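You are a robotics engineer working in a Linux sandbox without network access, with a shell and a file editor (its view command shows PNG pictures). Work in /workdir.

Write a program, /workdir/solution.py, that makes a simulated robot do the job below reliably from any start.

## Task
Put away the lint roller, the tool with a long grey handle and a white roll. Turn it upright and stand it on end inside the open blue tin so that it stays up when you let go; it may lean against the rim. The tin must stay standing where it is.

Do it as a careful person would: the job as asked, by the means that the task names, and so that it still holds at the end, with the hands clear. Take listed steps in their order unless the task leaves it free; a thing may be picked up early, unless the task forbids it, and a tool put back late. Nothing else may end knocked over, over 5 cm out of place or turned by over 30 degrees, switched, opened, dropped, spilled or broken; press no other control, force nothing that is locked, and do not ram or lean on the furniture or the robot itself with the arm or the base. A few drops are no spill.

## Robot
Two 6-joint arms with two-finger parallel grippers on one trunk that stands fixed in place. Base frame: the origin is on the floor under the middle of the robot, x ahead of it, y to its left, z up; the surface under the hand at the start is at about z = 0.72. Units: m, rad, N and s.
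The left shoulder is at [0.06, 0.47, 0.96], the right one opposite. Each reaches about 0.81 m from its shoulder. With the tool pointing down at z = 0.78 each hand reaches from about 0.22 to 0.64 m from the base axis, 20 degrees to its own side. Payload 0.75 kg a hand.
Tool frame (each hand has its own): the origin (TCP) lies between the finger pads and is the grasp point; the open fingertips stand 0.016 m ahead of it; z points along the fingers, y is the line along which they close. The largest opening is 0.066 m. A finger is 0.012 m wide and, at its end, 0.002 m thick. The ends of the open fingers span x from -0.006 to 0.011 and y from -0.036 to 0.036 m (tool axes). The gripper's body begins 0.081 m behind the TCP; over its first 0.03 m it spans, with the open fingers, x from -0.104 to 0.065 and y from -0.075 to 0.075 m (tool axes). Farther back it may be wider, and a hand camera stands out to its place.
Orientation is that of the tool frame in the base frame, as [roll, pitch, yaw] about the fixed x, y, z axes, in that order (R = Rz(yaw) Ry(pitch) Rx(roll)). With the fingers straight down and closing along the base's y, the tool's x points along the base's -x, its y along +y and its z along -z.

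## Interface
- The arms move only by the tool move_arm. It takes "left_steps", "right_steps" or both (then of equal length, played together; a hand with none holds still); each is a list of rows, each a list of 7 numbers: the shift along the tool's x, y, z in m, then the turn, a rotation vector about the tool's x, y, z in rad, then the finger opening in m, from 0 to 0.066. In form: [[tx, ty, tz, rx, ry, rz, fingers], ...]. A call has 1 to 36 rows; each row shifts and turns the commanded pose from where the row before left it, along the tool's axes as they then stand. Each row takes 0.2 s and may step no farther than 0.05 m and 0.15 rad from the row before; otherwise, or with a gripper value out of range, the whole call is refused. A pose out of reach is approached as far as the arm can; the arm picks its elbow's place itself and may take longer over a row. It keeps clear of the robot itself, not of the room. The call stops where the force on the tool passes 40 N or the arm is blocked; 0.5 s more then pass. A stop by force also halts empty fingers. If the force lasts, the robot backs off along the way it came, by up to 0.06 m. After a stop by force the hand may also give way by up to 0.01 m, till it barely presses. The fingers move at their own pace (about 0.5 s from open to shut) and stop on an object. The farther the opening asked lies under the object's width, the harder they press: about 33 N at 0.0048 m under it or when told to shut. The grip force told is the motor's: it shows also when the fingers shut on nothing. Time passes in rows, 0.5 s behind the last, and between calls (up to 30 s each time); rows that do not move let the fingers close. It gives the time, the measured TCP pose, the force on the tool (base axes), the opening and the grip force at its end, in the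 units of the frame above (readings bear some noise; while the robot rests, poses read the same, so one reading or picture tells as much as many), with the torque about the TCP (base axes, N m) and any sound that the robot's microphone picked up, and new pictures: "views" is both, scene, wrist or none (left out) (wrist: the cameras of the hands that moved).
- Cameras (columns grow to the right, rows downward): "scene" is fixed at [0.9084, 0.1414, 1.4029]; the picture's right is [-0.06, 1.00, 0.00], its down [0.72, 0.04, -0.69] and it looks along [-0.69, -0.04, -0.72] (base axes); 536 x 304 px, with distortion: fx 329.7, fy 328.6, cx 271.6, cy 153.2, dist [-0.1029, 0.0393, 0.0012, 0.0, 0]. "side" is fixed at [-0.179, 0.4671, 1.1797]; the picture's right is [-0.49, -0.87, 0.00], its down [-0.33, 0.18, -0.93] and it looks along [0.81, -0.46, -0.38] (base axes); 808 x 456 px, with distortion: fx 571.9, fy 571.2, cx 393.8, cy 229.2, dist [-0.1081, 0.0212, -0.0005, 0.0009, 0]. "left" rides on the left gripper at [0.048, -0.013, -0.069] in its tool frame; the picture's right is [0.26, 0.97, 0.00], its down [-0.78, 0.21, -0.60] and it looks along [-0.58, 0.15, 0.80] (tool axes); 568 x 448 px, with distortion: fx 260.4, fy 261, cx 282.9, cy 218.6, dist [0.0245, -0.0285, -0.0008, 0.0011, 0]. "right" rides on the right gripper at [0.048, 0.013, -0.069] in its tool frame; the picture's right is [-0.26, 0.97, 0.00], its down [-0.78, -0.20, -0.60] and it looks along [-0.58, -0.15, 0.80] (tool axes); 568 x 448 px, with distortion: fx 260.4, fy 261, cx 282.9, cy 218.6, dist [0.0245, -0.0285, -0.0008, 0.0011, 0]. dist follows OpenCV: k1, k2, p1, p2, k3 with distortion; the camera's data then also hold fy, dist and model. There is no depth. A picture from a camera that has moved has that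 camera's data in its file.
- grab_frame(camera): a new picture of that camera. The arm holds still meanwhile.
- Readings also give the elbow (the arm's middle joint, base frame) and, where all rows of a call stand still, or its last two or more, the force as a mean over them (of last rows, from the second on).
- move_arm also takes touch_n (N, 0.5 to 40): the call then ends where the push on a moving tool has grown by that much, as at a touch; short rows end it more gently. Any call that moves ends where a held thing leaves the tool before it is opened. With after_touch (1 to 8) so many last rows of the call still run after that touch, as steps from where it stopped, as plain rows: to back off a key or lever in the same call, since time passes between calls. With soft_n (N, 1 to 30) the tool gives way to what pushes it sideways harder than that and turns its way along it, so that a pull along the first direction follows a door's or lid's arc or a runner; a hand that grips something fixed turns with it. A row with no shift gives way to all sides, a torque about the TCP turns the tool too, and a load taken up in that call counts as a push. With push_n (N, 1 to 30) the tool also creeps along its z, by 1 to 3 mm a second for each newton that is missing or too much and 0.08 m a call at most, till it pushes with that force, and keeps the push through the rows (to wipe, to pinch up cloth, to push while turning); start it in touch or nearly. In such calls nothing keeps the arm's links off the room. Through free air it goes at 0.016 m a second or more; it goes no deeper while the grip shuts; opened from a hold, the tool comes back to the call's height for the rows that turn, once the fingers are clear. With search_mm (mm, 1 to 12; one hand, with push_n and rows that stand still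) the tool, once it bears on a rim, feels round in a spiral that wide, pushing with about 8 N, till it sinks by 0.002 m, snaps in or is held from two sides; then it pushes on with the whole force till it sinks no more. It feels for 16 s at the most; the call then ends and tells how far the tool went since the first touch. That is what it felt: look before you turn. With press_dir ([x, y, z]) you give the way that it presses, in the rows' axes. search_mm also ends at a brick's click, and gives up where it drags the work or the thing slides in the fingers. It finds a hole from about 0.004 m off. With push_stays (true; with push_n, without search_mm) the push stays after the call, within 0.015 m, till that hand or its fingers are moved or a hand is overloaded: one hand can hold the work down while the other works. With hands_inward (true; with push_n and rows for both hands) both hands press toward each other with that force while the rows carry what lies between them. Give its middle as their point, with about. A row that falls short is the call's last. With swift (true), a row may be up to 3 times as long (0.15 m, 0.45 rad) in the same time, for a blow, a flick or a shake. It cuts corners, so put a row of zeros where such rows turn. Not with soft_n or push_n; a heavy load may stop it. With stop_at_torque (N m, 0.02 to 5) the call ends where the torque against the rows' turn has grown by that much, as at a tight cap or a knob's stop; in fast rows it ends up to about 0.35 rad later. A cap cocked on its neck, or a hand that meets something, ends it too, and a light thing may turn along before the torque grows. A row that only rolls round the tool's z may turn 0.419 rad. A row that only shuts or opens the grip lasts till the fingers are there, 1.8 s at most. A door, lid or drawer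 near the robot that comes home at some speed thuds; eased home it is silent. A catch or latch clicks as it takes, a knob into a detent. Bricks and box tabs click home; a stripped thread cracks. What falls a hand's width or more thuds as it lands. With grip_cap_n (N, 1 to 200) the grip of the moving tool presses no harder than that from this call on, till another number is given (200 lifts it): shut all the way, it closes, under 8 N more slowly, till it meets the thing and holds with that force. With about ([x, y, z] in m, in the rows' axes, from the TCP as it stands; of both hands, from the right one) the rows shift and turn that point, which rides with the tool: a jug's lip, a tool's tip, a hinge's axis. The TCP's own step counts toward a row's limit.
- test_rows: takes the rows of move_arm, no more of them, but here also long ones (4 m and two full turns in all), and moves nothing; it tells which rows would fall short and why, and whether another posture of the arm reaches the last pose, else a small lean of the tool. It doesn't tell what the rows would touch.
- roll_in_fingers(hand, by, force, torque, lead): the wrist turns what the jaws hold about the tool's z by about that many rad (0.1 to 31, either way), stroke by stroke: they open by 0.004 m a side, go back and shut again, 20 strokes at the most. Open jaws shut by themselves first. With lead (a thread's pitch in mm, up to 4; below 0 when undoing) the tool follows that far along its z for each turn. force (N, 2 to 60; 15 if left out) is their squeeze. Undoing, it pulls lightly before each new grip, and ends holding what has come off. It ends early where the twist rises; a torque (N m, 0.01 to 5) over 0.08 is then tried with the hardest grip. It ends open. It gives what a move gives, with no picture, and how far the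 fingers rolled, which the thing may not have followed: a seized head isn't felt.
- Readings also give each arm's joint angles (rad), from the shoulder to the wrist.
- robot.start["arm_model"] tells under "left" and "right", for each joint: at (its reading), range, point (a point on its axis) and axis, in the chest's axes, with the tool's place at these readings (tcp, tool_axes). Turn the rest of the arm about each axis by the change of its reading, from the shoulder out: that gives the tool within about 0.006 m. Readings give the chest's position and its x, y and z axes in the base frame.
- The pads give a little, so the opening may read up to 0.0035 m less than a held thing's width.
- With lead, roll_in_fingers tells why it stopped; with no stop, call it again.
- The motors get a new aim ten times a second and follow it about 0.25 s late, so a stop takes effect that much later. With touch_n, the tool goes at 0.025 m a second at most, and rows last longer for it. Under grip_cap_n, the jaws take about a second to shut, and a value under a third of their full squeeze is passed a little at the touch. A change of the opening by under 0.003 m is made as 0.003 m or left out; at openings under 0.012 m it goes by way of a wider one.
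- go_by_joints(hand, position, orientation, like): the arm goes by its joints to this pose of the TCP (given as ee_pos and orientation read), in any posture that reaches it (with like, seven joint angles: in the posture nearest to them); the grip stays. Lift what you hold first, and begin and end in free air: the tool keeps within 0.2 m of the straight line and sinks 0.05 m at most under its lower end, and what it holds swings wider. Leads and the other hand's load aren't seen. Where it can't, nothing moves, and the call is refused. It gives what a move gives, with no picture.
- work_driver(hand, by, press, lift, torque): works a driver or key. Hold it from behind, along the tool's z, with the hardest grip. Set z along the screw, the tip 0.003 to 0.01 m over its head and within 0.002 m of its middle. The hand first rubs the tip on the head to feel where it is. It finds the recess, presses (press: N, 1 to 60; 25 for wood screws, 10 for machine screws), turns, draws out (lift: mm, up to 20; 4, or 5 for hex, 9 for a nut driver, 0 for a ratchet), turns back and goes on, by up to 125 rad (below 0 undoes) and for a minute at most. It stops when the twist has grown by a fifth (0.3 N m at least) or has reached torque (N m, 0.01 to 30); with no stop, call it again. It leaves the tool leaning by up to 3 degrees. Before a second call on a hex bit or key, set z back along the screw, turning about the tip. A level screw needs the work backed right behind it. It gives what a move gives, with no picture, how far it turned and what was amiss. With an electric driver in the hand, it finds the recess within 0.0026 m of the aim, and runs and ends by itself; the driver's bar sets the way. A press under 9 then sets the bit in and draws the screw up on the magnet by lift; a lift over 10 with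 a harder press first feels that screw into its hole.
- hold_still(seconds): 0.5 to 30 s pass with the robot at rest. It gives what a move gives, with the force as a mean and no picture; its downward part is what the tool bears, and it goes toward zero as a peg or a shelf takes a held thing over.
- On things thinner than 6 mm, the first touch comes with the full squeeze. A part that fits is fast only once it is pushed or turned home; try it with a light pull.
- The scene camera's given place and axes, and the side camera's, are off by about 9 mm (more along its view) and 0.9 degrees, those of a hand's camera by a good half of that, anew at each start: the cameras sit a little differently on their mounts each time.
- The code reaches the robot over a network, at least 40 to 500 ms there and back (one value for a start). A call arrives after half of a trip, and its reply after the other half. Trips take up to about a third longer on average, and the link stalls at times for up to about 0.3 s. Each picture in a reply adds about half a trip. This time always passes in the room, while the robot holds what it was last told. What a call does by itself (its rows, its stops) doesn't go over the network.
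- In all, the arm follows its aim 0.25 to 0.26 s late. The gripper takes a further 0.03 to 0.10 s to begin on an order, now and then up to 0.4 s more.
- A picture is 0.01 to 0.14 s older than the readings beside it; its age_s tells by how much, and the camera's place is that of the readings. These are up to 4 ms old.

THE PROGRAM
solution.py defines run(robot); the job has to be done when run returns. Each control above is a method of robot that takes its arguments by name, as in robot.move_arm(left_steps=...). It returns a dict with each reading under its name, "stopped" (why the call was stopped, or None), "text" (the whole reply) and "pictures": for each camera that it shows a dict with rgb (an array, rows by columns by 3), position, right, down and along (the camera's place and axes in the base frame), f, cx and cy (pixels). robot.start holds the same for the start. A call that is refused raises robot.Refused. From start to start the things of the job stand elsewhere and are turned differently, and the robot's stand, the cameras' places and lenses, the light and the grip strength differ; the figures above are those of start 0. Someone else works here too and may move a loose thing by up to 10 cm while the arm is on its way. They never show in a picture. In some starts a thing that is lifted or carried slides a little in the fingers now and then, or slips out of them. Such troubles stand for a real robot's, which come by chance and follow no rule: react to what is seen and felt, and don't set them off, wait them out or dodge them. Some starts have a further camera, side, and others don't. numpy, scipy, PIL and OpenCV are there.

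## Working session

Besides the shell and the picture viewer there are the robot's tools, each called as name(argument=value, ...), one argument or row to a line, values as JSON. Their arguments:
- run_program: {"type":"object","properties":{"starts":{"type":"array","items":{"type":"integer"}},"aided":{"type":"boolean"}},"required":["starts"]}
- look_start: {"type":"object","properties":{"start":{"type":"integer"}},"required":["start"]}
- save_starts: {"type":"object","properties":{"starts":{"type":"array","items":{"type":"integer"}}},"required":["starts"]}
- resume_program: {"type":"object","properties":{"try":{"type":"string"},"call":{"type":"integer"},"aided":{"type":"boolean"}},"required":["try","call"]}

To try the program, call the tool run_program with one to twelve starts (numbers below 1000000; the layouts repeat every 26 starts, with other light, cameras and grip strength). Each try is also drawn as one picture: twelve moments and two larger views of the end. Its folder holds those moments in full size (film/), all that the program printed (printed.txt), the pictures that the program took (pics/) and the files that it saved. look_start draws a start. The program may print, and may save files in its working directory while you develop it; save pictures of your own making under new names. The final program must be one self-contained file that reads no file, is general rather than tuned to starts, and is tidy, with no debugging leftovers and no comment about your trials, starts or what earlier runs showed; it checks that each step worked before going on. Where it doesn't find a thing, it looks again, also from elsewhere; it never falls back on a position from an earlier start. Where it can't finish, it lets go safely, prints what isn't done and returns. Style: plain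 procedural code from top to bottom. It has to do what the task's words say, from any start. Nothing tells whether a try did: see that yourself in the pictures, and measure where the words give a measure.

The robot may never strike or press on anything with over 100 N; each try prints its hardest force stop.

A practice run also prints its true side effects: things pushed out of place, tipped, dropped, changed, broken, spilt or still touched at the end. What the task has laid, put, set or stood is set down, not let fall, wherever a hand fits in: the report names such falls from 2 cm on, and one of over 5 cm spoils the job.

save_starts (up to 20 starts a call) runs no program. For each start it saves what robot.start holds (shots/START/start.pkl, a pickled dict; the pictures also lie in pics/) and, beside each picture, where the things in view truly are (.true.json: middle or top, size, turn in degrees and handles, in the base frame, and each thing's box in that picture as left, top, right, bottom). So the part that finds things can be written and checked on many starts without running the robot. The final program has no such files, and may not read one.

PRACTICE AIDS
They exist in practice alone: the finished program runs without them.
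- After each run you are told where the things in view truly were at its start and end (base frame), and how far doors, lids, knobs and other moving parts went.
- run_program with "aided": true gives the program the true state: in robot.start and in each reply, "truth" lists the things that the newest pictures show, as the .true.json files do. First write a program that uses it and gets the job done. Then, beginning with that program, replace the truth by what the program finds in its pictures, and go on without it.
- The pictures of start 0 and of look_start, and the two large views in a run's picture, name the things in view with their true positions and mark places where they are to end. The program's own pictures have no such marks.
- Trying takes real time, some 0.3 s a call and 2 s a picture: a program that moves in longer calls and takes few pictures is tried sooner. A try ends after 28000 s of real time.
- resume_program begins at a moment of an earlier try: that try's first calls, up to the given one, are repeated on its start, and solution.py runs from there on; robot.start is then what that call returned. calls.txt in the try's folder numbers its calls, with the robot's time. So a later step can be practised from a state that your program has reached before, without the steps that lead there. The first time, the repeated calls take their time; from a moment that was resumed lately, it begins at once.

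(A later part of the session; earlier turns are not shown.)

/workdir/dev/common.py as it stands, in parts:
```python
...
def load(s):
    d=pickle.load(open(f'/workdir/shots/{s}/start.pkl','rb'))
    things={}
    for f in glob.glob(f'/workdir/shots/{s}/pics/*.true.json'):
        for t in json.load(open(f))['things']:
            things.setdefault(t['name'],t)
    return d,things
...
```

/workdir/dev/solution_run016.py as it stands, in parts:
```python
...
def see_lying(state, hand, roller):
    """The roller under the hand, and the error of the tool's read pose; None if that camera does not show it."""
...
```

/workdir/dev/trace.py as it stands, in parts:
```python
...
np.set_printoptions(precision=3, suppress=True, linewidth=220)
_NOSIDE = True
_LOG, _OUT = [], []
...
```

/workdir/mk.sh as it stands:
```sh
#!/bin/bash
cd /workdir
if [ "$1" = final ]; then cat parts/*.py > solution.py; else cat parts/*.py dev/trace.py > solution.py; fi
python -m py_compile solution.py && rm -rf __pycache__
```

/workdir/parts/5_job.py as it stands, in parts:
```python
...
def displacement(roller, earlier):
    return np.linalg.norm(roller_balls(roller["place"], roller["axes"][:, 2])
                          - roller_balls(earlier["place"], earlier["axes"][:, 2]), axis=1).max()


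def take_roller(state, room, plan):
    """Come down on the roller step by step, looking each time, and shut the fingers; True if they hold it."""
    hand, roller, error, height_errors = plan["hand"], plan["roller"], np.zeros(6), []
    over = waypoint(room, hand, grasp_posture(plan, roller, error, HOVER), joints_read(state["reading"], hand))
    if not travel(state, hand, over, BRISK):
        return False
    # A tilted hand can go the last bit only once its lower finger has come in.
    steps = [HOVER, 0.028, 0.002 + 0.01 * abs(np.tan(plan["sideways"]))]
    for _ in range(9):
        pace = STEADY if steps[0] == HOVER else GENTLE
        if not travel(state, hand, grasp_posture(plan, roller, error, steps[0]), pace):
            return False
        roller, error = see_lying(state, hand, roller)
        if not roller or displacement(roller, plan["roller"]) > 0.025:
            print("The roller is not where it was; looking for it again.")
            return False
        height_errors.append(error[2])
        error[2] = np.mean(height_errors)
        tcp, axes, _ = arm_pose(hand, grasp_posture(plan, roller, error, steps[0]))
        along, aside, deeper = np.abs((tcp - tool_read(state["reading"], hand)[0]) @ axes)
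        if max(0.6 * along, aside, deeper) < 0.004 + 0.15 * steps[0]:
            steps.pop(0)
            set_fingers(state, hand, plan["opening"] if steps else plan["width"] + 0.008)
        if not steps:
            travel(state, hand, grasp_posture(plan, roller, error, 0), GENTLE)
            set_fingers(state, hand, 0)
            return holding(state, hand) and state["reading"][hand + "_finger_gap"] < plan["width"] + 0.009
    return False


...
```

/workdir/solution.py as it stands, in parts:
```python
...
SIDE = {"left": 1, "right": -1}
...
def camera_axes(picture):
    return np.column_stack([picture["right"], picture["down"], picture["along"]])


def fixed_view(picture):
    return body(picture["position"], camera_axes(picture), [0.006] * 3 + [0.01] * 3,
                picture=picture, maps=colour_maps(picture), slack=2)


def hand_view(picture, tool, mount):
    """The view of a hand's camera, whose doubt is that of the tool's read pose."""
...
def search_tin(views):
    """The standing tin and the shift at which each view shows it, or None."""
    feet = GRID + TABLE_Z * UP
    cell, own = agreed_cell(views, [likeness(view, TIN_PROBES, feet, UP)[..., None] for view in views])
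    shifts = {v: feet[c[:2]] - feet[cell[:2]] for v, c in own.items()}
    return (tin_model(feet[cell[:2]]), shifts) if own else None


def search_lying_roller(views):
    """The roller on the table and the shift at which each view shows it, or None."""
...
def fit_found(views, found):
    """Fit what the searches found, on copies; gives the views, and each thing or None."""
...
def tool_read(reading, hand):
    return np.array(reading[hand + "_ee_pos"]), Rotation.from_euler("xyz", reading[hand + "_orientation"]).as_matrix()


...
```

```bash
cd /workdir && sed -i 's/^_NOSIDE = True/_NOSIDE = False/' dev/trace.py && ./mk.sh final; grep -v travel runs/019_start2026/trace.txt | cut -c1-330; echo; python dev/brief.py runs/019_start2012 runs/019_start2014 runs/019_start2023 | cut -c1-260; grep -l "STOP\|SHORT" runs/019*/trace.txt
```

```text
#6 0.0 survey 0.5s tin (array([ 0.437, -0.078,  0.72 ]), array([84., 83., 84.])) c [0.519 0.128 0.745] ax [-0.735  0.678  0.01 ] seen [123. 120. 133.] TRUE c [0.529, 0.142, 0.746] yaw -43.0 tilt 0 tin [0.45, -0.067, 0.775] mounts ['left']
plan 0.3s cost 1.4 left shape [ 0.132 16.001  1.   ] side 0 twist -2.99 direct True failed 0
#11 0.0 lying 0.3s c [0.53  0.134 0.746] ax [-0.756  0.655 -0.01 ] seen [ 83. 133.] err [ 0.1 -7.2 -1.6 -1.7  0.4 -4.7] all [array([ 83., 133.]), array([ 84., 133.])] TRUE c [0.529, 0.142, 0.746] yaw -43.0 tilt 0 tin [0.45, -0.067, 0.775]
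#15 0.0 lying 0.2s c [0.53  0.134 0.746] ax [-0.766  0.642 -0.029] seen [ 84. 132.] err [-0.1 -7.2 -3.4 -2.2 -0.4 -3.9] all [array([ 84., 132.]), array([ 84., 132.])] TRUE c [0.529, 0.142, 0.746] yaw -43.0 tilt 0 tin [0.45, -0.067, 0.775]
#16 27.0 fingers left 0.052000000000000005 0.0521 0.0
#20 0.0 lying 0.2s c [0.533 0.139 0.746] ax [-0.765  0.643 -0.032] seen [ 81. 119.] err [-0.7 -8.5 -2.2 -1.5 -0.7 -4.5] all [array([ 81., 119.]), array([ 83., 120.])] TRUE c [0.529, 0.142, 0.746] yaw -43.0 tilt 0 tin [0.45, -0.067, 0.775]
#20 0.0 fingers left 0.052000000000000005 0.0521 0.0
#24 0.0 lying 0.2s c [0.536 0.141 0.746] ax [-0.765  0.644 -0.03 ] seen [ 65. 105.] err [-1.4 -8.9 -3.  -1.1 -1.8 -4.8] all [array([ 65., 105.]), array([ 65., 104.])] TRUE c [0.529, 0.142, 0.746] yaw -43.0 tilt 0 tin [0.45, -0.067, 0.775]
#24 0.0 fingers left 0.052000000000000005 0.0521 0.0
#31 0.0 survey 0.4s tin (array([ 0.437, -0.078,  0.72 ]), array([84., 83., 84.])) c [0.519 0.128 0.745] ax [-0.736  0.677  0.007] seen [124. 116. 133.] TRUE c [0.529, 0.142, 0.746] yaw -43.0 tilt 0 tin [0.45, -0.067, 0.775] mounts ['left']
plan 0.4s cost 3.0 left shape [ 0.132 26.002  1.   ] side 20 twist -2.42 direct True failed 1
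#37 0.0 lying 0.2s c [0.539 0.135 0.746] ax [-0.753  0.658 -0.007] seen [ 83. 101.] err [ -2.6  -6.6 -12.   -1.4   0.8  -5.2] all [array([ 83., 101.]), array([ 81., 102.])] TRUE c [0.529, 0.142, 0.746] yaw -43.0 tilt 0 tin [0.45, -0.067, 0.775]
#41 0.0 lying 0.3s c [0.541 0.139 0.746] ax [-0.752  0.659 -0.002] seen [95. 91.] err [ -4.6 -10.1 -12.5   5.5  -3.4  -5.1] all [array([95., 91.]), array([96., 92.])] TRUE c [0.529, 0.142, 0.746] yaw -43.0 tilt 0 tin [0.45, -0.067, 0.775]
#41 0.0 fingers left 0.066 0.066 0.1
#49 0.0 survey 0.5s tin (array([ 0.437, -0.078,  0.72 ]), array([84., 84., 84.])) c [0.519 0.128 0.745] ax [-0.735  0.678  0.009] seen [124. 117. 131.] TRUE c [0.529, 0.142, 0.746] yaw -43.0 tilt 0 tin [0.45, -0.067, 0.775] mounts ['left']
plan 0.4s cost 3.6 left shape [ 0.132 16.001  1.   ] side -10 twist 3.05 direct True failed 2
#55 0.0 lying 0.2s c [0.528 0.136 0.746] ax [-0.756  0.655 -0.011] seen [ 90. 133.] err [ 0.7 -7.8  3.3 -1.8 -0.3 -5.1] all [array([ 90., 133.]), array([ 90., 133.])] TRUE c [0.529, 0.142, 0.746] yaw -43.0 tilt 0 tin [0.45, -0.067, 0.775]
#59 0.0 lying 0.3s c [0.529 0.136 0.746] ax [-0.763  0.646 -0.028] seen [ 89. 133.] err [ 0.8 -7.7  1.4 -2.5 -0.9 -4.3] all [array([ 89., 133.]), array([ 89., 133.])] TRUE c [0.529, 0.142, 0.746] yaw -43.0 tilt 0 tin [0.45, -0.067, 0.775]
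#60 101.4 fingers left 0.052000000000000005 0.0521 0.1
#64 0.0 lying 0.2s c [0.531 0.141 0.746] ax [-0.763  0.646 -0.029] seen [ 84. 125.] err [-0.1 -9.2  1.7 -1.7 -1.1 -4.7] all [array([ 84., 125.]), array([ 84., 127.])] TRUE c [0.529, 0.142, 0.746] yaw -43.0 tilt 0 tin [0.45, -0.067, 0.775]
#64 0.0 fingers left 0.052000000000000005 0.0521 0.1
#68 0.0 lying 0.3s c [0.533 0.143 0.746] ax [-0.765  0.643 -0.03 ] seen [ 75. 113.] err [-0.8 -9.9  0.2 -1.  -1.4 -5. ] all [array([ 75., 113.]), array([ 56., 114.])] TRUE c [0.529, 0.142, 0.746] yaw -43.0 tilt 0 tin [0.45, -0.067, 0.775]
#68 0.0 fingers left 0.052000000000000005 0.0521 0.0
#76 0.0 survey 0.4s tin (array([ 0.437, -0.078,  0.72 ]), array([84., 83., 84.])) c [0.519 0.128 0.745] ax [-0.736  0.677  0.009] seen [124. 117. 133.] TRUE c [0.529, 0.142, 0.746] yaw -43.0 tilt 0 tin [0.45, -0.067, 0.775] mounts ['left']
plan 0.3s cost 4.3 left shape [0.132 8.001 1.   ] side 10 twist -2.85 direct True failed 3
#81 0.0 lying 0.3s c [0.53  0.13  0.746] ax [-0.757  0.653 -0.01 ] seen [ 75. 128.] err [-0.2 -6.  -6.8 -1.2  0.5 -3.8] all [array([ 75., 128.]), array([ 75., 128.])] TRUE c [0.529, 0.142, 0.746] yaw -43.0 tilt 0 tin [0.45, -0.067, 0.775]
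#82 139.6 fingers left 0.052000000000000005 0.0521 0.1
#86 0.0 lying 0.3s c [0.533 0.134 0.746] ax [-0.765  0.644 -0.026] seen [ 78. 113.] err [-1.1 -7.  -6.4 -1.2 -0.3 -3.6] all [array([ 78., 113.]), array([ 78., 113.])] TRUE c [0.529, 0.142, 0.746] yaw -43.0 tilt 0 tin [0.45, -0.067, 0.775]
#86 0.0 fingers left 0.052000000000000005 0.0521 0.1
#90 0.0 lying 0.3s c [0.535 0.137 0.747] ax [-0.767  0.641 -0.033] seen [ 66. 106.] err [-1.4 -7.3 -6.1 -1.2 -1.3 -3.4] all [array([ 66., 106.]), array([ 66., 103.])] TRUE c [0.529, 0.142, 0.746] yaw -43.0 tilt 0 tin [0.45, -0.067, 0.775]
#94 0.0 lying 0.3s c [0.536 0.137 0.747] ax [-0.764  0.644 -0.032] seen [ 70. 111.] err [-1.2 -7.2 -7.  -0.8 -1.1 -3.7] all [array([ 70., 111.]), array([ 70., 109.])] TRUE c [0.529, 0.142, 0.746] yaw -43.0 tilt 0 tin [0.45, -0.067, 0.775]
#95 152.2 fingers left 0.033 0.0331 0.0
#97 154.9 fingers left 0 0.0211 32.9
#101 0.0 held 0.5s grip (array([0.131, 0.028, 0.032]), array([-0.985, -0.069, -0.156])) end-foot [164. 135.  83.] c [0.524 0.127 0.803] ax [-0.76  0.65  0.  ] seen [ 70. 106.] tin (array([ 0.443, -0.078,  0.72 ]), array([83., 84.])) all [array([71., 89.]), array([ 71., 100.]), array([ 70., 106.])] TRUE c [0.53, 0.142, 0.803] yaw
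#108 0.0 held 0.6s grip (array([ 0.137, -0.025,  0.029]), array([-0.986, -0.044, -0.16 ])) end-foot [-58. -28. 168.] c [ 0.393 -0.102  0.997] ax [0.013 0.019 1.   ] seen [48. 97.] tin (array([ 0.449, -0.076,  0.72 ]), array([80., 84.])) all [array([29., 22.]), array([25., 47.]), array([48., 97.])] TRUE c [0.385, -0.101, 0.999] y
#112 0.0 held 0.5s grip (array([ 0.136, -0.03 ,  0.031]), array([-0.986, -0.075, -0.148])) end-foot [ -1.  -2. 137.] c [ 0.446 -0.083  0.966] ax [-0.025 -0.026  0.999] seen [ 78. 112.] tin (array([ 0.45 , -0.078,  0.72 ]), array([77., 77.])) all [array([ 78., 112.]), array([ 79., 112.]), array([ 79., 112.])] TRUE c [0.442, -0.07
#116 0.0 held 0.5s grip (array([ 0.137, -0.038,  0.031]), array([-0.987, -0.069, -0.143])) end-foot [-5. -3. 87.] c [ 0.446 -0.083  0.916] ax [ 0.004 -0.007  1.   ] seen [ 81. 103.] tin (array([ 0.451, -0.079,  0.72 ]), array([72., 74.])) all [array([ 81., 103.]), array([ 82., 104.]), array([ 82., 104.])] TRUE c [0.443, -0.073, 
#120 0.0 held 0.6s grip (array([ 0.139, -0.042,  0.031]), array([-0.988, -0.071, -0.135])) end-foot [-4.  1. 35.] c [ 0.448 -0.081  0.864] ax [ 0.013 -0.001  1.   ] seen [69. 70.] tin (array([ 0.45 , -0.082,  0.72 ]), array([72., 70.])) all [array([69., 70.]), array([68., 70.]), array([68., 70.])] TRUE c [0.446, -0.068, 0.867] y
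#124 0.0 held 0.5s grip (array([ 0.139, -0.049,  0.031]), array([-0.99 , -0.033, -0.139])) end-foot [-4. -4.  5.] c [ 0.449 -0.083  0.833] ax [0.027 0.025 0.999] seen [59. 52.] tin (array([ 0.45 , -0.082,  0.72 ]), array([70., 66.])) all [array([59., 52.]), array([59., 53.]), array([59., 53.])] TRUE c [0.448, -0.07, 0.836] yaw 5
#125 202.5 fingers left 0.066 0.0658 0.0
#125 202.5 fingers left 0.066 0.0658 0.0
#133 0.0 survey 0.6s tin (array([ 0.447, -0.081,  0.72 ]), array([81., 81., 81.])) c [ 0.448 -0.081  0.83 ] ax [0.004 0.006 1.   ] seen [57. 49. 71.] TRUE c [0.449, -0.068, 0.832] yaw 118.0 tilt 90 tin [0.45, -0.067, 0.775] mounts ['left']

== runs/019_start2012
   #6 survey (array([123, 119, 125]), 'err', array([-8.,  5., -1.])) TRUE c [0.497, 0.074, 0.746] yaw 111.0 tilt 0 
   plan 0.3s cost 7.1 right shape [ 0.132 26.002 1. ] side 30 twist 1.57 direct True failed 0
   #11 lying None
   #18 survey (array([114, 123, 132]), 'err', array([-12.,   7.,  -1.])) TRUE c [0.602, 0.063, 0.746] yaw 129.0 tilt 54 
   plan 2.6s cost 12.5 left shape [ 0.07 -20.001 -1. ] side 0 twist -2.80 direct False failed 0
   #23 lying [ 82 121] [-4.5  3.2 -3.7  0.7  1.1 -2.6]
   #27 lying [ 55 114] [-4.   1.7 -6.1  0.   0.2 -2.4]
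   #31 lying [70 96] [-4.3  1.3 -4.4  0.5  0.2 -2.6]
   #34 shut 0.0505 29.4
   #38 held slant -22 st 0.081 gap 0.0505 e-f [ 56 336  79] seen [57 98] relerr [-10.   0.   1.] tilt 54
   #43 held slant -22 st 0.062 gap 0.0505 e-f [ 84 319  89] seen [102 101] relerr [-3. -1. -1.] tilt 64
   #47 held slant -21 st 0.060 gap 0.0505 e-f [102 329  52] seen [ 95 102] relerr [-4.  0. -2.] tilt 65
   #62 survey (array([125, 121, 132]), 'err', array([-5.,  4., -1.])) TRUE c [0.498, 0.065, 0.746] yaw 47.0 tilt 72 
   plan 0.3s cost 3.6 right shape [ 0.141 26.002 1. ] side 0 twist -3.06 direct True failed 0
   #68 lying [ 83 104] [-3.2  0.5 -3.7 -1.3  2.1 -0.6]
   #73 lying [77 94] [-3.3  0.8 -3.5 -0.9  1.2 -1.1]
   #77 lying [63 66] [-1.4  0.3 -2.7 -0.9  0.8 -0.8]
   #80 shut 0.0152 29.3
   #85 held slant 28 st 0.141 gap 0.0152 e-f [110 322  83] seen [76 90] relerr [ 0. -2.  0.] tilt 91
   #93 held slant 23 st 0.144 gap 0.0152 e-f [-11  -3 168] seen [42 93] relerr [ 2. -1. -3.] tilt 93
   #97 held slant 23 st 0.146 gap 0.0152 e-f [  2  -5 137] seen [64 93] relerr [ 2. -1. -3.] tilt 89
   #101 held slant 22 st 0.146 gap 0.0152 e-f [-1 -1 87] seen [55 91] relerr [ 1.  1. -4.] tilt 89
   #105 held slant 23 st 0.145 gap 0.0152 e-f [ 3 -3 37] seen [37 65] relerr [ 2.  0. -3.] tilt 89
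   #109 held slant 24 st 0.144 gap 0.0142 e-f [-2  0  5] seen [38 45] relerr [ 1.  0. -2.] tilt 89
   #118 survey (array([ 1, 70, 37]), 'err', array([ 4., 12.,  3.])) TRUE c [0.465, -0.188, 0.832] yaw -55.0 tilt 90 
   max F (35.0, 0.575)
== runs/019_start2014
   #6 survey (array([123,  86, 115]), 'err', array([ 8., -6., -1.])) TRUE c [0.581, 0.238, 0.746] yaw -147.0 tilt 0 
   plan 0.9s cost 14.7 left shape [ 0.132 -20.001 1. ] side -10 twist -1.22 direct False failed 0
   #11 lying [61 62] [ 0.6 -0.7 -2.6 -0.7  0.8  1.1]
   #16 lying [62 58] [ 1.1 -0.1 -2.6 -0.7  1.   1.6]
   #20 lying [59 62] [ 0.4 -0.8 -1.9 -0.4  0.7  1.2]
   #23 shut 0.0227 24.8
   #27 held slant -6 st 0.130 gap 0.0227 e-f [-118  263   33] seen [57 71] relerr [ 2. -2. -7.] tilt 15
   #31 held slant 31 st 0.150 gap 0.0227 e-f [-61 277  14] seen [52 57] relerr [ 15.  -1. -13.] tilt 52
   #35 held slant 31 st 0.151 gap 0.0227 e-f [-69 276  78] seen [31 83] relerr [  7.  -1. -10.] tilt 53
   #41 held NONE [ 0. 64.] TRUE c [0.533, 0.096, 0.906] yaw 31.0 tilt 62
   #45 held NONE [20. 27.] TRUE c [0.543, 0.11, 0.855] yaw 32.0 tilt 63
   #58 survey (array([128, 125,  94]), 'err', array([11., -1., -1.])) TRUE c [0.491, 0.054, 0.746] yaw 50.0 tilt 18 
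   plan 0.3s cost 2.8 right shape [ 0.132 26.002 1. ] side 0 twist -3.14 direct True failed 0
   #64 lying [85 96] [ 0.  -1.7 -3.  -0.2 -0.3  0.6]
   #69 lying [74 92] [-0.1 -1.8 -2.7 -0.  -0.1  1.5]
   #73 lying [63 96] [-0.1 -1.7 -2.9  0.6 -0.4  1.2]
   #76 shut 0.0246 24.6
   #81 held NONE [63. 96.] TRUE c [0.493, 0.052, 0.806] yaw 50.0 tilt 18
   #89 held slant 26 st 0.132 gap 0.0243 e-f [ 15 -12 157] seen [72 76] relerr [ 2. -8. -7.] tilt 88
   #93 held slant 27 st 0.133 gap 0.0243 e-f [  2  -2 135] seen [ 79 103] relerr [ 2. -7. -8.] tilt 89
   #97 held slant 26 st 0.121 gap 0.0243 e-f [-6  4 96] seen [72 85] relerr [-5.  2.  5.] tilt 89
   #101 held slant 26 st 0.129 gap 0.0243 e-f [-2  1 36] seen [53 58] relerr [-4.  0. -4.] tilt 90
   #105 held slant 26 st 0.130 gap 0.0243 e-f [ 1 -1  1] seen [35 54] relerr [-2.  0. -4.] tilt 89
   #114 survey (array([ 0, 70, 64]), 'err', array([-12.,  -2.,  -2.])) TRUE c [0.616, -0.09, 0.832] yaw -132.0 tilt 90 
   max F (38.0, 0.579)
== runs/019_start2023
   #6 survey (array([123, 105, 125]), 'err', array([ 6., -1., -1.])) TRUE c [0.561, 0.201, 0.746] yaw -22.0 tilt 0 
   plan 0.3s cost 4.0 left shape [ 0.132 16.001 1. ] side 0 twist 2.99 direct True failed 0
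   #11 lying None
   #18 survey (array([117,  85, 125]), 'err', array([ 4., -2.,  0.])) TRUE c [0.581, 0.108, 0.746] yaw -20.0 tilt 18 
   plan 0.3s cost 4.8 left shape [ 0.141 16.001 1. ] side 0 twist 2.80 direct True failed 0
   #23 lying [ 78 119] [ 0.4  1.6 -2.3  0.1 -0.9  0.3]
   #28 lying [ 79 103] [ 1.1  1.6 -0.8  0.1 -0.6  0.5]
   #32 lying [74 91] [ 1.4  1.8 -0.6 -0.1 -0.4  0.4]
   #35 shut 0.0209 32.8
   #39 held slant 23 st 0.142 gap 0.0217 e-f [191 233  52] seen [69 78] relerr [4. 1. 2.] tilt 23
   #46 held slant 27 st 0.141 gap 0.0217 e-f [ -3  16 168] seen [ 81 120] relerr [ 1.  0. -4.] tilt 100
   #50 held slant 28 st 0.141 gap 0.0217 e-f [ -2   2 132] seen [ 90 125] relerr [ 1.  0. -3.] tilt 97
   #54 held slant 28 st 0.140 gap 0.0217 e-f [-3  0 78] seen [ 79 109] relerr [ 0. -1. -3.] tilt 95
   #58 held slant 28 st 0.140 gap 0.0217 e-f [ 3 -4 27] seen [60 80] relerr [ 1.  0. -1.] tilt 95
   #62 held slant 28 st 0.139 gap 0.0217 e-f [ 3 -5  4] seen [53 70] relerr [ 0.  0. -2.] tilt 96
   #73 survey (array([36, 67, 66]), 'err', array([ 3.,  9., -2.])) TRUE c [0.49, -0.169, 0.832] yaw 97.0 tilt 90 
   max F (30.0, 0.552)
```

```bash
cd /workdir && python - <<'EOF'
import sys; sys.path.insert(0,'dev'); from sub import sub
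sub('parts/5_job.py',[('''        roller, error = see_lying(state, hand, roller)
        if not roller or displacement(roller, plan["roller"]) > 0.025:
''','''        earlier = roller
        roller, error = see_lying(state, hand, earlier)
        if not roller or displacement(roller, earlier) > 0.025:
''')])
EOF
./mk.sh final && awk 'length>120{print FILENAME": "FNR": "length}' solution.py; grep -n "truth\|open(\|pickle\|trace\|_NOSIDE" solution.py; md5sum solution.py; diff dev/solution_run016.py solution.py
```

```text
07149ee779f744ef2d5ee7e6c9be0ede  solution.py
211c211,212
<     for s, outward in ((low, -1), (high, 1)):
---
>     # Where a rim passes before or behind the handle's neck, it is no part of the outline.
>     for s, outward, neck in ((low, -1, 0), (high, 1, thing["profile"][0][1] if thing["profile"] else 0)):
215c216
<             if side_faces * end_faces < 0:
---
>             if side_faces * end_faces < 0 and radius * abs(sin) >= neck * (1 - radius * cos / away):
454,455c455,456
<     """Of these fits of views, tin and roller, the one with most of the roller's outline borne out."""
<     return max(fits, key=lambda result: result[2]["seen"].sum() if result[2] else 0)
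---
>     """Of these fits of views, tin and roller, the first, unless clearly more of another's outline is borne out."""
>     return max(fits, key=lambda result: result[2]["seen"].sum() + 10 * (result is fits[0]) if result[2] else 0)
872c873,877
<         views, tin, roller = fit_found(views, [search_tin(views), search_lying_roller(views)])
---
>         found_tin = search_tin(views)
>         fitted, tin, roller = fit_found(views, [found_tin, search_lying_roller(views)])
>         if tin and roller and roller["seen"].sum() >= 130:
>             return fitted, tin, roller
>         views, tin = fit_found(views, [found_tin])
875,876d879
<         if roller and roller["seen"].sum() >= 130:
<             return views, tin, roller
893c896
< def see_held(state, hand, grip, enough=30):
---
> def see_held(state, hand, grip, enough=60):
939,940c942,944
<         roller, error = see_lying(state, hand, roller)
<         if not roller or displacement(roller, plan["roller"]) > 0.025:
---
>         earlier = roller
>         roller, error = see_lying(state, hand, earlier)
>         if not roller or displacement(roller, earlier) > 0.025:
1022c1026
<         tin, seen = see_held(state, hand, grip, 100 if height > TIN_HEIGHT else 30)
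---
>         tin, seen = see_held(state, hand, grip, 90 if height > TIN_HEIGHT else 60)
```

run_program(
  starts=[52,53,54,55,56,57,58,59,60,61,62,63],
  aided=false,
)

```text
start 52: the program ran to its end; ended at 89 s after 69 calls; force stops 0; side effects: none; picture: runs/020_start52/film.png
truly, at the start (base frame, m): lint roller middle [0.454, 0.186, 0.746], turned -178.0 degrees; tin pegs top [0.563, 0.044, 0.724], turned 173.0 degrees; radio tuning knob middle [0.466, 0.442, 0.776], turned to 0.0 degrees (shut 0.0, open 270.0); radio middle [0.507, 0.546, 0.816], turned -84.0 degrees; pegs tin middle [0.563, 0.044, 0.775], turned 173.0 degrees
truly, at the end (base frame, m): lint roller middle [0.565, 0.044, 0.832], turned 137.0 degrees; tin pegs top [0.563, 0.044, 0.724], turned 173.0 degrees
truly, parts that move: radio tuning knob turns from 0 (shut) to 270 (open) degrees: 0 at the start, 0 to 0 on the way, 0 at the end; radio volume knob turns from 0 (shut) to 270 (open) degrees: 0 at the start, 0 to 0 on the way, 0 at the end; hand vacuum power button slides from 0 (shut) to 2 (open) mm: -0 at the start, -0 to -0 on the way, -0 at the end
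The lint roller stands in the tin.

start 53: the program ran to its end; ended at 98 s after 71 calls; force stops 0; side effects: none; picture: runs/020_start53/film.png
truly, at the start (base frame, m): lint roller middle [0.435, 0.211, 0.746], turned -34.0 degrees; tin pegs top [0.573, -0.023, 0.724], turned -115.0 degrees; radio tuning knob middle [0.46, 0.444, 0.776], turned to 0.0 degrees (shut 0.0, open 270.0); radio volume knob middle [0.455, 0.491, 0.776], turned to 0.0 degrees (shut 0.0, open 270.0); radio middle [0.501, 0.548, 0.816], turned -84.0 degrees; pegs tin middle [0.573, -0.023, 0.775], turned -115.0 degrees
truly, at the end (base frame, m): lint roller middle [0.577, -0.022, 0.832], turned 131.0 degrees; tin pegs top [0.573, -0.023, 0.724], turned -115.0 degrees; radio tuning knob middle [0.46, 0.444, 0.776], turned to 0.0 degrees (shut 0.0, open 270.0)
truly, parts that move: radio tuning knob turns from 0 (shut) to 270 (open) degrees: 0 at the start, 0 to 0 on the way, 0 at the end; radio volume knob turns from 0 (shut) to 270 (open) degrees: 0 at the start, 0 to 0 on the way, 0 at the end; hand vacuum power button slides from 0 (shut) to 2 (open) mm: -0 at the start, -0 to -0 on the way, -0 at the end
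The lint roller stands in the tin.

start 54: the program ran to its end; ended at 98 s after 70 calls; force stops 0; side effects: none; picture: runs/020_start54/film.png
truly, at the start (base frame, m): lint roller middle [0.462, 0.329, 0.746], turned -90.0 degrees; tin pegs top [0.426, -0.065, 0.724], turned 4.0 degrees; pegs tin middle [0.426, -0.065, 0.775], turned 4.0 degrees; radio tuning knob middle [0.537, 0.439, 0.776], turned to 0.0 degrees (shut 0.0, open 270.0); radio volume knob middle [0.536, 0.485, 0.776], turned to 0.0 degrees (shut 0.0, open 270.0); radio middle [0.587, 0.538, 0.816], turned -89.0 degrees
truly, at the end (base frame, m): lint roller middle [0.424, -0.064, 0.832], turned 129.0 degrees; tin pegs top [0.426, -0.065, 0.724], turned 4.0 degrees
truly, parts that move: radio tuning knob turns from 0 (shut) to 270 (open) degrees: 0 at the start, 0 to 0 on the way, 0 at the end; radio volume knob turns from 0 (shut) to 270 (open) degrees: 0 at the start, 0 to 0 on the way, 0 at the end; hand vacuum power button slides from 0 (shut) to 2 (open) mm: -0 at the start, -0 to -0 on the way, -0 at the end
The lint roller stands in the tin.

start 55: the program ran to its end; ended at 109 s after 70 calls; force stops 0; side effects: none; picture: runs/020_start55/film.png
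truly, at the start (base frame, m): lint roller middle [0.561, 0.057, 0.746], turned 4.0 degrees; tin pegs top [0.392, -0.046, 0.724], turned 83.0 degrees; pegs tin middle [0.392, -0.046, 0.775], turned 83.0 degrees; radio tuning knob middle [0.436, 0.341, 0.776], turned to 0.0 degrees (shut 0.0, open 270.0); radio volume knob middle [0.435, 0.388, 0.776], turned to 0.0 degrees (shut 0.0, open 270.0); radio middle [0.485, 0.441, 0.816], turned -88.0 degrees; hand vacuum power button middle [0.626, -0.485, 0.872], slid to -0.0 (shut 0.0, open 0.002); hand vacuum middle [0.623, -0.404, 0.796], turned -88.0 degrees
truly, at the end (base frame, m): lint roller middle [0.392, -0.044, 0.832], turned 101.0 degrees; tin pegs top [0.392, -0.046, 0.724], turned 83.0 degrees; radio volume knob middle [0.435, 0.388, 0.776], turned to 0.0 degrees (shut 0.0, open 270.0); radio tuning knob middle [0.436, 0.341, 0.776], turned to 0.0 degrees (shut 0.0, open 270.0); radio middle [0.485, 0.441, 0.816], turned -88.0 degrees
truly, parts that move: radio tuning knob turns from 0 (shut) to 270 (open) degrees: 0 at the start, 0 to 0 on the way, 0 at the end; radio volume knob turns from 0 (shut) to 270 (open) degrees: 0 at the start, 0 to 0 on the way, 0 at the end; hand vacuum power button slides from 0 (shut) to 2 (open) mm: -0 at the start, -0 to -0 on the way, -0 at the end
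The lint roller stands in the tin.

start 56: the program ran to its end; ended at 105 s after 71 calls; force stops 0; side effects: none; picture: runs/020_start56/film.png
truly, at the start (base frame, m): lint roller middle [0.524, 0.254, 0.746], turned 98.0 degrees; tin pegs top [0.4, -0.005, 0.724], turned 87.0 degrees; radio tuning knob middle [0.458, 0.488, 0.776], turned to 0.0 degrees (shut 0.0, open 270.0); pegs tin middle [0.4, -0.005, 0.775], turned 87.0 degrees; radio volume knob middle [0.456, 0.535, 0.776], turned to 0.0 degrees (shut 0.0, open 270.0); radio middle [0.504, 0.59, 0.816], turned -87.0 degrees
truly, at the end (base frame, m): lint roller middle [0.4, -0.01, 0.832], turned 177.0 degrees
truly, parts that move: radio tuning knob turns from 0 (shut) to 270 (open) degrees: 0 at the start, 0 to 0 on the way, 0 at the end; radio volume knob turns from 0 (shut) to 270 (open) degrees: 0 at the start, 0 to 0 on the way, 0 at the end; hand vacuum power button slides from 0 (shut) to 2 (open) mm: -0 at the start, -0 to -0 on the way, -0 at the end
The lint roller stands in the tin.

start 57: the program ran to its end; ended at 145 s after 85 calls; force stops 0; side effects: none; picture: runs/020_start57/film.png
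truly, at the start (base frame, m): lint roller middle [0.449, 0.244, 0.746], turned 34.0 degrees; tin pegs top [0.484, 0.084, 0.724], turned -76.0 degrees; radio tuning knob middle [0.46, 0.459, 0.776], turned to 0.0 degrees (shut 0.0, open 270.0); radio volume knob middle [0.457, 0.506, 0.776], turned to 0.0 degrees (shut 0.0, open 270.0); radio middle [0.504, 0.561, 0.816], turned -86.0 degrees; pegs tin middle [0.484, 0.084, 0.775], turned -76.0 degrees
truly, at the end (base frame, m): lint roller middle [0.481, 0.082, 0.832], turned 96.0 degrees; tin pegs top [0.484, 0.084, 0.724], turned -76.0 degrees
truly, parts that move: radio tuning knob turns from 0 (shut) to 270 (open) degrees: 0 at the start, 0 to 0 on the way, 0 at the end; radio volume knob turns from 0 (shut) to 270 (open) degrees: 0 at the start, 0 to 0 on the way, 0 at the end; hand vacuum power button slides from 0 (shut) to 2 (open) mm: -0 at the start, -0 to -0 on the way, -0 at the end
The roller is not where it was; looking for it again.
The lint roller stands in the tin.

start 58: the program ran to its end; ended at 203 s after 137 calls; force stops 0; side effects: none; picture: runs/020_start58/film.png
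truly, at the start (base frame, m): lint roller middle [0.49, 0.184, 0.746], turned 167.0 degrees; tin pegs top [0.545, 0.008, 0.724], turned 85.0 degrees; pegs tin middle [0.545, 0.008, 0.775], turned 85.0 degrees; radio tuning knob middle [0.582, 0.348, 0.776], turned to 0.0 degrees (shut 0.0, open 270.0); radio volume knob middle [0.586, 0.394, 0.776], turned to 0.0 degrees (shut 0.0, open 270.0); radio middle [0.641, 0.442, 0.816], turned -94.0 degrees
truly, at the end (base frame, m): lint roller middle [0.546, 0.008, 0.832], turned 100.0 degrees
truly, parts that move: radio tuning knob turns from 0 (shut) to 270 (open) degrees: 0 at the start, 0 to 0 on the way, 0 at the end; radio volume knob turns from 0 (shut) to 270 (open) degrees: 0 at the start, 0 to 0 on the way, 0 at the end; hand vacuum power button slides from 0 (shut) to 2 (open) mm: -0 at the start, -0 to -0 on the way, -0 at the end
The roller is not where it was; looking for it again.
The lint roller stands in the tin.

start 59: the program ran to its end; ended at 108 s after 71 calls; force stops 0; side effects: none; picture: runs/020_start59/film.png
truly, at the start (base frame, m): lint roller middle [0.539, 0.179, 0.746], turned 118.0 degrees; tin pegs top [0.459, -0.075, 0.724], turned -106.0 degrees; pegs tin middle [0.459, -0.075, 0.775], turned -106.0 degrees; radio tuning knob middle [0.498, 0.446, 0.776], turned to 0.0 degrees (shut 0.0, open 270.0); radio volume knob middle [0.493, 0.493, 0.776], turned to 0.0 degrees (shut 0.0, open 270.0); hand vacuum middle [0.701, -0.286, 0.796], turned -84.0 degrees
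truly, at the end (base frame, m): lint roller middle [0.459, -0.074, 0.832], turned 124.0 degrees; tin pegs top [0.459, -0.075, 0.724], turned -106.0 degrees
truly, parts that move: radio tuning knob turns from 0 (shut) to 270 (open) degrees: 0 at the start, 0 to 0 on the way, 0 at the end; radio volume knob turns from 0 (shut) to 270 (open) degrees: 0 at the start, 0 to 0 on the way, 0 at the end; hand vacuum power button slides from 0 (shut) to 2 (open) mm: -0 at the start, -0 to -0 on the way, -0 at the end
The lint roller stands in the tin.

start 60: the program ran to its end; ended at 100 s after 70 calls; force stops 0; side effects: none; picture: runs/020_start60/film.png
truly, at the start (base frame, m): lint roller middle [0.599, 0.217, 0.746], turned -109.0 degrees; tin pegs top [0.403, -0.015, 0.724], turned -19.0 degrees; pegs tin middle [0.403, -0.015, 0.775], turned -19.0 degrees; radio tuning knob middle [0.538, 0.405, 0.776], turned to 0.0 degrees (shut 0.0, open 270.0); radio volume knob middle [0.538, 0.452, 0.776], turned to 0.0 degrees (shut 0.0, open 270.0); radio middle [0.589, 0.504, 0.816], turned -90.0 degrees; hand vacuum power button middle [0.593, -0.39, 0.872], slid to -0.0 (shut 0.0, open 0.002); hand vacuum middle [0.592, -0.31, 0.796], turned -90.0 degrees
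truly, at the end (base frame, m): lint roller middle [0.405, -0.017, 0.832], turned 131.0 degrees; tin pegs top [0.403, -0.015, 0.724], turned -19.0 degrees
truly, parts that move: radio tuning knob turns from 0 (shut) to 270 (open) degrees: 0 at the start, 0 to 0 on the way, 0 at the end; radio volume knob turns from 0 (shut) to 270 (open) degrees: 0 at the start, 0 to 0 on the way, 0 at the end; hand vacuum power button slides from 0 (shut) to 2 (open) mm: -0 at the start, -0 to -0 on the way, -0 at the end
The lint roller stands in the tin.

start 61: the program ran to its end; ended at 127 s after 69 calls; force stops 0; side effects: none; picture: runs/020_start61/film.png
truly, at the start (base frame, m): lint roller middle [0.482, 0.274, 0.746], turned 134.0 degrees; tin pegs top [0.533, -0.079, 0.724], turned 89.0 degrees; pegs tin middle [0.533, -0.079, 0.775], turned 89.0 degrees; radio tuning knob middle [0.595, 0.439, 0.776], turned to 0.0 degrees (shut 0.0, open 270.0); radio volume knob middle [0.599, 0.486, 0.776], turned to 0.0 degrees (shut 0.0, open 270.0)
truly, at the end (base frame, m): lint roller middle [0.535, -0.079, 0.832], turned 127.0 degrees; tin pegs top [0.533, -0.079, 0.724], turned 89.0 degrees; hand vacuum power button middle [0.563, -0.441, 0.872], slid to -0.0 (shut 0.0, open 0.002)
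truly, parts that move: radio tuning knob turns from 0 (shut) to 270 (open) degrees: 0 at the start, 0 to 0 on the way, 0 at the end; radio volume knob turns from 0 (shut) to 270 (open) degrees: 0 at the start, 0 to 0 on the way, 0 at the end; hand vacuum power button slides from 0 (shut) to 2 (open) mm: -0 at the start, -0 to -0 on the way, -0 at the end
The lint roller stands in the tin.

start 62: the program ran to its end; ended at 246 s after 153 calls; force stops 0; side effects: none; picture: runs/020_start62/film.png
truly, at the start (base frame, m): lint roller middle [0.497, 0.074, 0.746], turned 111.0 degrees; tin pegs top [0.465, -0.186, 0.724], turned -89.0 degrees; pegs tin middle [0.465, -0.186, 0.775], turned -89.0 degrees; hand vacuum power button middle [0.626, -0.439, 0.872], slid to -0.0 (shut 0.0, open 0.002); radio tuning knob middle [0.508, 0.391, 0.776], turned to 0.0 degrees (shut 0.0, open 270.0); hand vacuum middle [0.626, -0.359, 0.796], turned -90.0 degrees
truly, at the end (base frame, m): lint roller middle [0.465, -0.186, 0.832], turned -61.0 degrees; tin pegs top [0.465, -0.186, 0.724], turned -89.0 degrees
truly, parts that move: hand vacuum power button slides from 0 (shut) to 2 (open) mm: -0 at the start, -0 to -0 on the way, -0 at the end; radio tuning knob turns from 0 (shut) to 270 (open) degrees: 0 at the start, 0 to 0 on the way, 0 at the end; radio volume knob turns from 0 (shut) to 270 (open) degrees: 0 at the start, 0 to 0 on the way, 0 at the end
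The lint roller stands in the tin.

start 63: the program ran to its end; ended at 132 s after 86 calls; force stops 0; side effects: none; picture: runs/020_start63/film.png
truly, at the start (base frame, m): lint roller middle [0.508, 0.169, 0.746], turned -29.0 degrees; pegs tin middle [0.505, -0.081, 0.775], turned 28.0 degrees; hand vacuum power button middle [0.594, -0.462, 0.872], slid to -0.0 (shut 0.0, open 0.002); hand vacuum middle [0.597, -0.382, 0.796], turned -92.0 degrees
truly, at the end (base frame, m): lint roller middle [0.507, -0.083, 0.832], turned 134.0 degrees; tin pegs top [0.505, -0.081, 0.724], turned 28.0 degrees
truly, parts that move: hand vacuum power button slides from 0 (shut) to 2 (open) mm: -0 at the start, -0 to -0 on the way, -0 at the end; radio tuning knob turns from 0 (shut) to 270 (open) degrees: 0 at the start, 0 to 0 on the way, 0 at the end; radio volume knob turns from 0 (shut) to 270 (open) degrees: 0 at the start, 0 to 0 on the way, 0 at the end
The roller is not where it was; looking for it again.
The lint roller stands in the tin.
```

View /workdir/runs/020_start62/film.png

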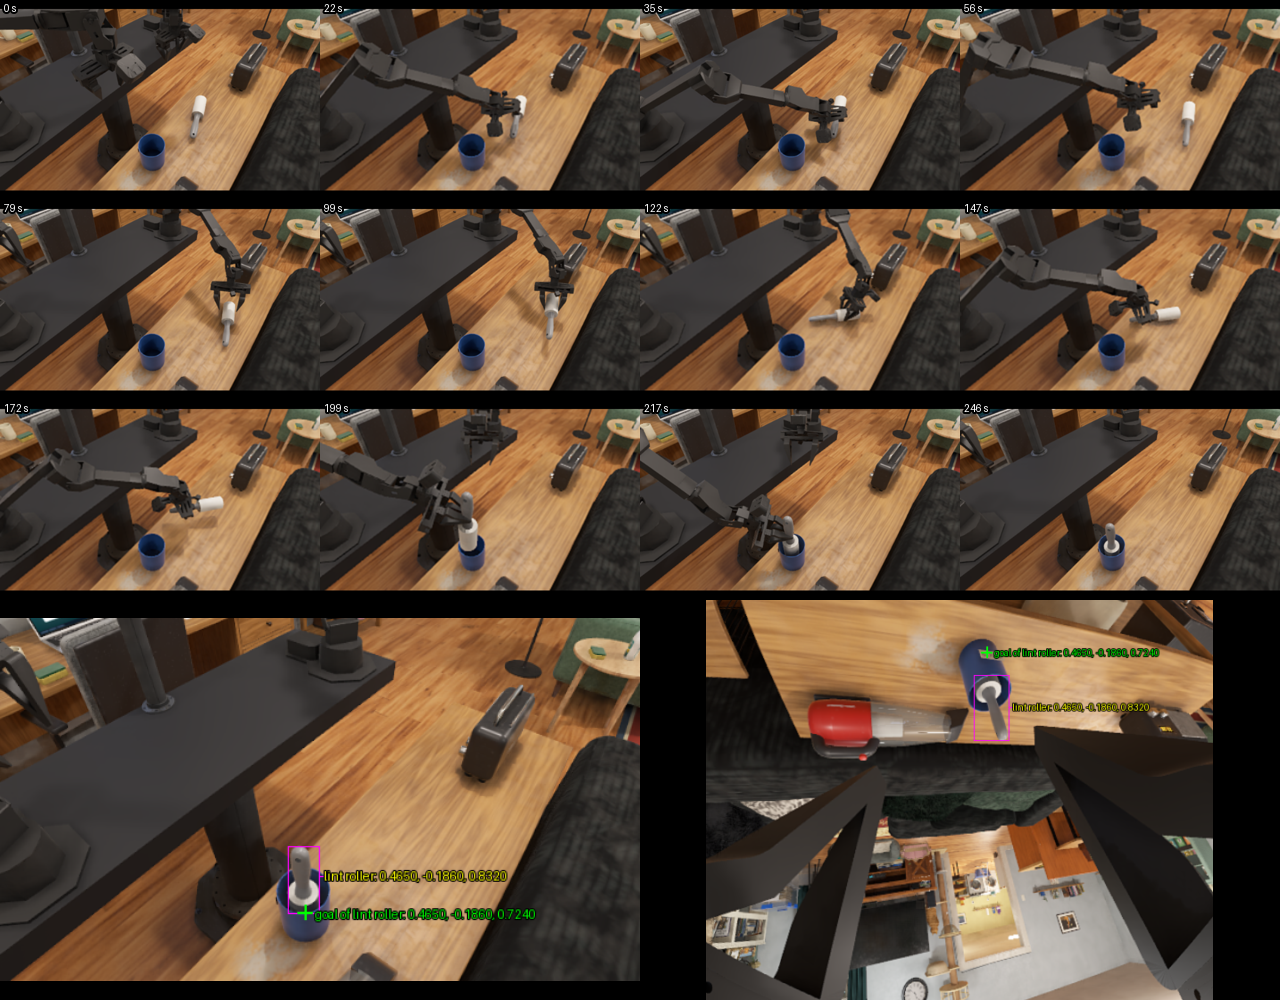

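View /workdir/runs/020_start58/film.png

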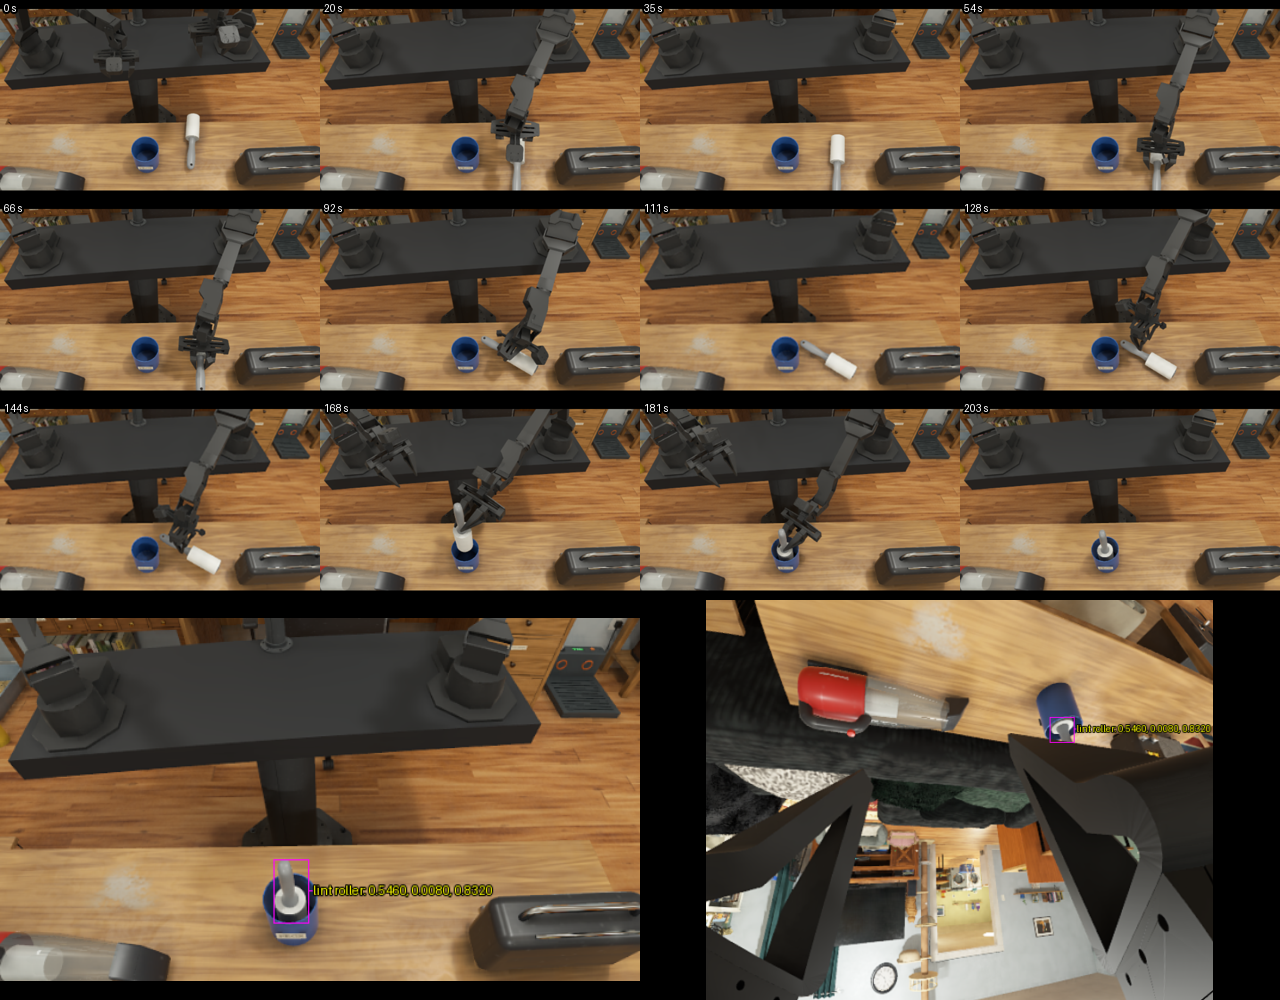

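```bash
cd /workdir && cat > dev/story.py <<'EOF'
# reconstruct what happened in an untraced run from its pictures
import sys, json, pickle, glob, os
sys.path.insert(0,'/workdir'); sys.dont_write_bytecode=True
from solution import *
from PIL import Image, ImageDraw
np.set_printoptions(suppress=True,linewidth=200,precision=3)
start=pickle.load(open('/workdir/shots/47/start.pkl','rb'))
def pic(f):
    j=f[:-3]+'json'
    if not os.path.exists(j): j=os.path.dirname(f)+'/000_'+f.split('_')[-1][:-3]+'json'
    p={k:(np.array(v) if isinstance(v,list) else v) for k,v in json.load(open(j)).items()}
    p['rgb']=np.array(Image.open(f).convert('RGB')); return p
rel={}
for h in SIDE:
    t=tool_read(start,h); p=start['pictures'][h]
    rel[h]=((p['position']-t[0])@t[1], t[1].T@camera_axes(p))
def tool_of(p,h):
    A=camera_axes(p)@rel[h][1].T
    return p['position']-A@rel[h][0],A
for d in sys.argv[1:]:
    print('==',d)
    groups=[];g=[]
    for f in sorted(glob.glob(d+'/pics/*.png'))[4:]:
        g.append(f)
        if 'side' in f: groups.append(g); g=[]
    s=''
    for g in groups:
        if len(g)==4:
            V=[]
            for f in g:
                c=f.split('_')[-1][:-4]; p=pic(f)
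                V.append(hand_view(p,tool_of(p,c),np.zeros(6)) if c in SIDE else fixed_view(p))
            V,tin,r=fit_found(V,[search_tin(V),search_lying_roller(V)])
            ok=r and r['seen'].sum()>130
            print('  ',s); s=''
            print('  ',os.path.basename(g[0])[:3],'survey tin',tin and tin['place'][:2],'roller',(r['place']+.1085*r['axes'][:,2])[:2] if ok else 'not lying', round(np.degrees(np.arctan2(*(-r['axes'][1::-1,2])))) if ok else '')
        else: s+=os.path.basename(g[0])[:5]+' '
EOF
python dev/story.py runs/020_start57 runs/020_start58 runs/020_start62 runs/020_start63
```

```text
== runs/020_start57
   
   008 survey tin [0.483 0.08 ] roller [0.451 0.242] 34
   016_l 
   025 survey tin [0.483 0.081] roller [0.491 0.321] 33
   033_l 040_l 045_l 054_r 064_r 070_r 076_r 081_r 086_r 
   097 survey tin [0.479 0.079] roller not lying 
== runs/020_start58
   
   005 survey tin [0.546 0.006] roller [0.486 0.182] 167
   013_l 
   023 survey tin [0.547 0.008] roller [0.583 0.186] 168
   031_l 038_l 043_l 052_r 061_r 066_r 
   083 survey tin [0.547 0.006] roller [0.558 0.153] 52
   091_l 097_l 102_l 111_r 120_r 125_r 130_r 135_r 140_r 
   152 survey tin [0.545 0.01 ] roller not lying 
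== runs/020_start62
   
   005 survey tin [ 0.463 -0.189] roller [0.493 0.077] 112
   014_r 021_r 026_r 
   044 survey tin [ 0.462 -0.196] roller [0.612 0.12 ] 111
   052_l 057_l 062_l 071_r 078_r 083_r 
   098 survey tin [ 0.465 -0.188] roller [0.488 0.071] 49
   106_r 112_r 117_r 128_l 139_l 144_l 149_l 154_l 159_l 
   169 survey tin [ 0.471 -0.19 ] roller not lying 
== runs/020_start63
   
   005 survey tin [ 0.505 -0.087] roller [0.509 0.162] -29
   014_l 
   024 survey tin [ 0.505 -0.088] roller [0.57  0.176] -28
   032_l 039_l 044_l 053_r 063_r 068_r 073_r 078_r 083_r 
   094 survey tin [ 0.505 -0.086] roller not lying 
```

```bash
cd /workdir && sed -n 20,40p runs/020_start62/calls.txt; cp solution.py dev/solution_run020.py; cat > solution.py <<'EOF'
def run(robot):
    print(robot.start["text"][:1500])
    print(robot.start.get("stopped"))
    for i in range(4):
        r = robot.grab_frame(camera="side")
        print([t for t in r.get("truth", []) if t["name"] == "lint roller"])
EOF
```

```text
20 33.3 s move_arm
21 34.5 s hold_still
22 34.8 s grab_frame
23 35.2 s grab_frame
24 35.6 s grab_frame
25 38.0 s move_arm
26 39.4 s move_arm
27 41.1 s move_arm
28 43.9 s move_arm
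29 45.7 s move_arm
30 50.3 s move_arm
31 53.6 s move_arm
32 56.4 s move_arm
33 57.9 s move_arm
34 64.4 s move_arm
35 65.7 s hold_still
36 65.9 s grab_frame
37 66.3 s grab_frame
38 66.7 s grab_frame
39 67.0 s grab_frame
40 76.1 s move_arm
```

```bash
cd /workdir; md5sum dev/solution_run020.py runs/020_start62/solution.py; cat parts/*.py | md5sum; cat solution.py
```

```text
07149ee779f744ef2d5ee7e6c9be0ede  dev/solution_run020.py
07149ee779f744ef2d5ee7e6c9be0ede  runs/020_start62/solution.py
07149ee779f744ef2d5ee7e6c9be0ede  -
def run(robot):
    print(robot.start["text"][:1500])
    print(robot.start.get("stopped"))
    for i in range(4):
        r = robot.grab_frame(camera="side")
        print([t for t in r.get("truth", []) if t["name"] == "lint roller"])
```

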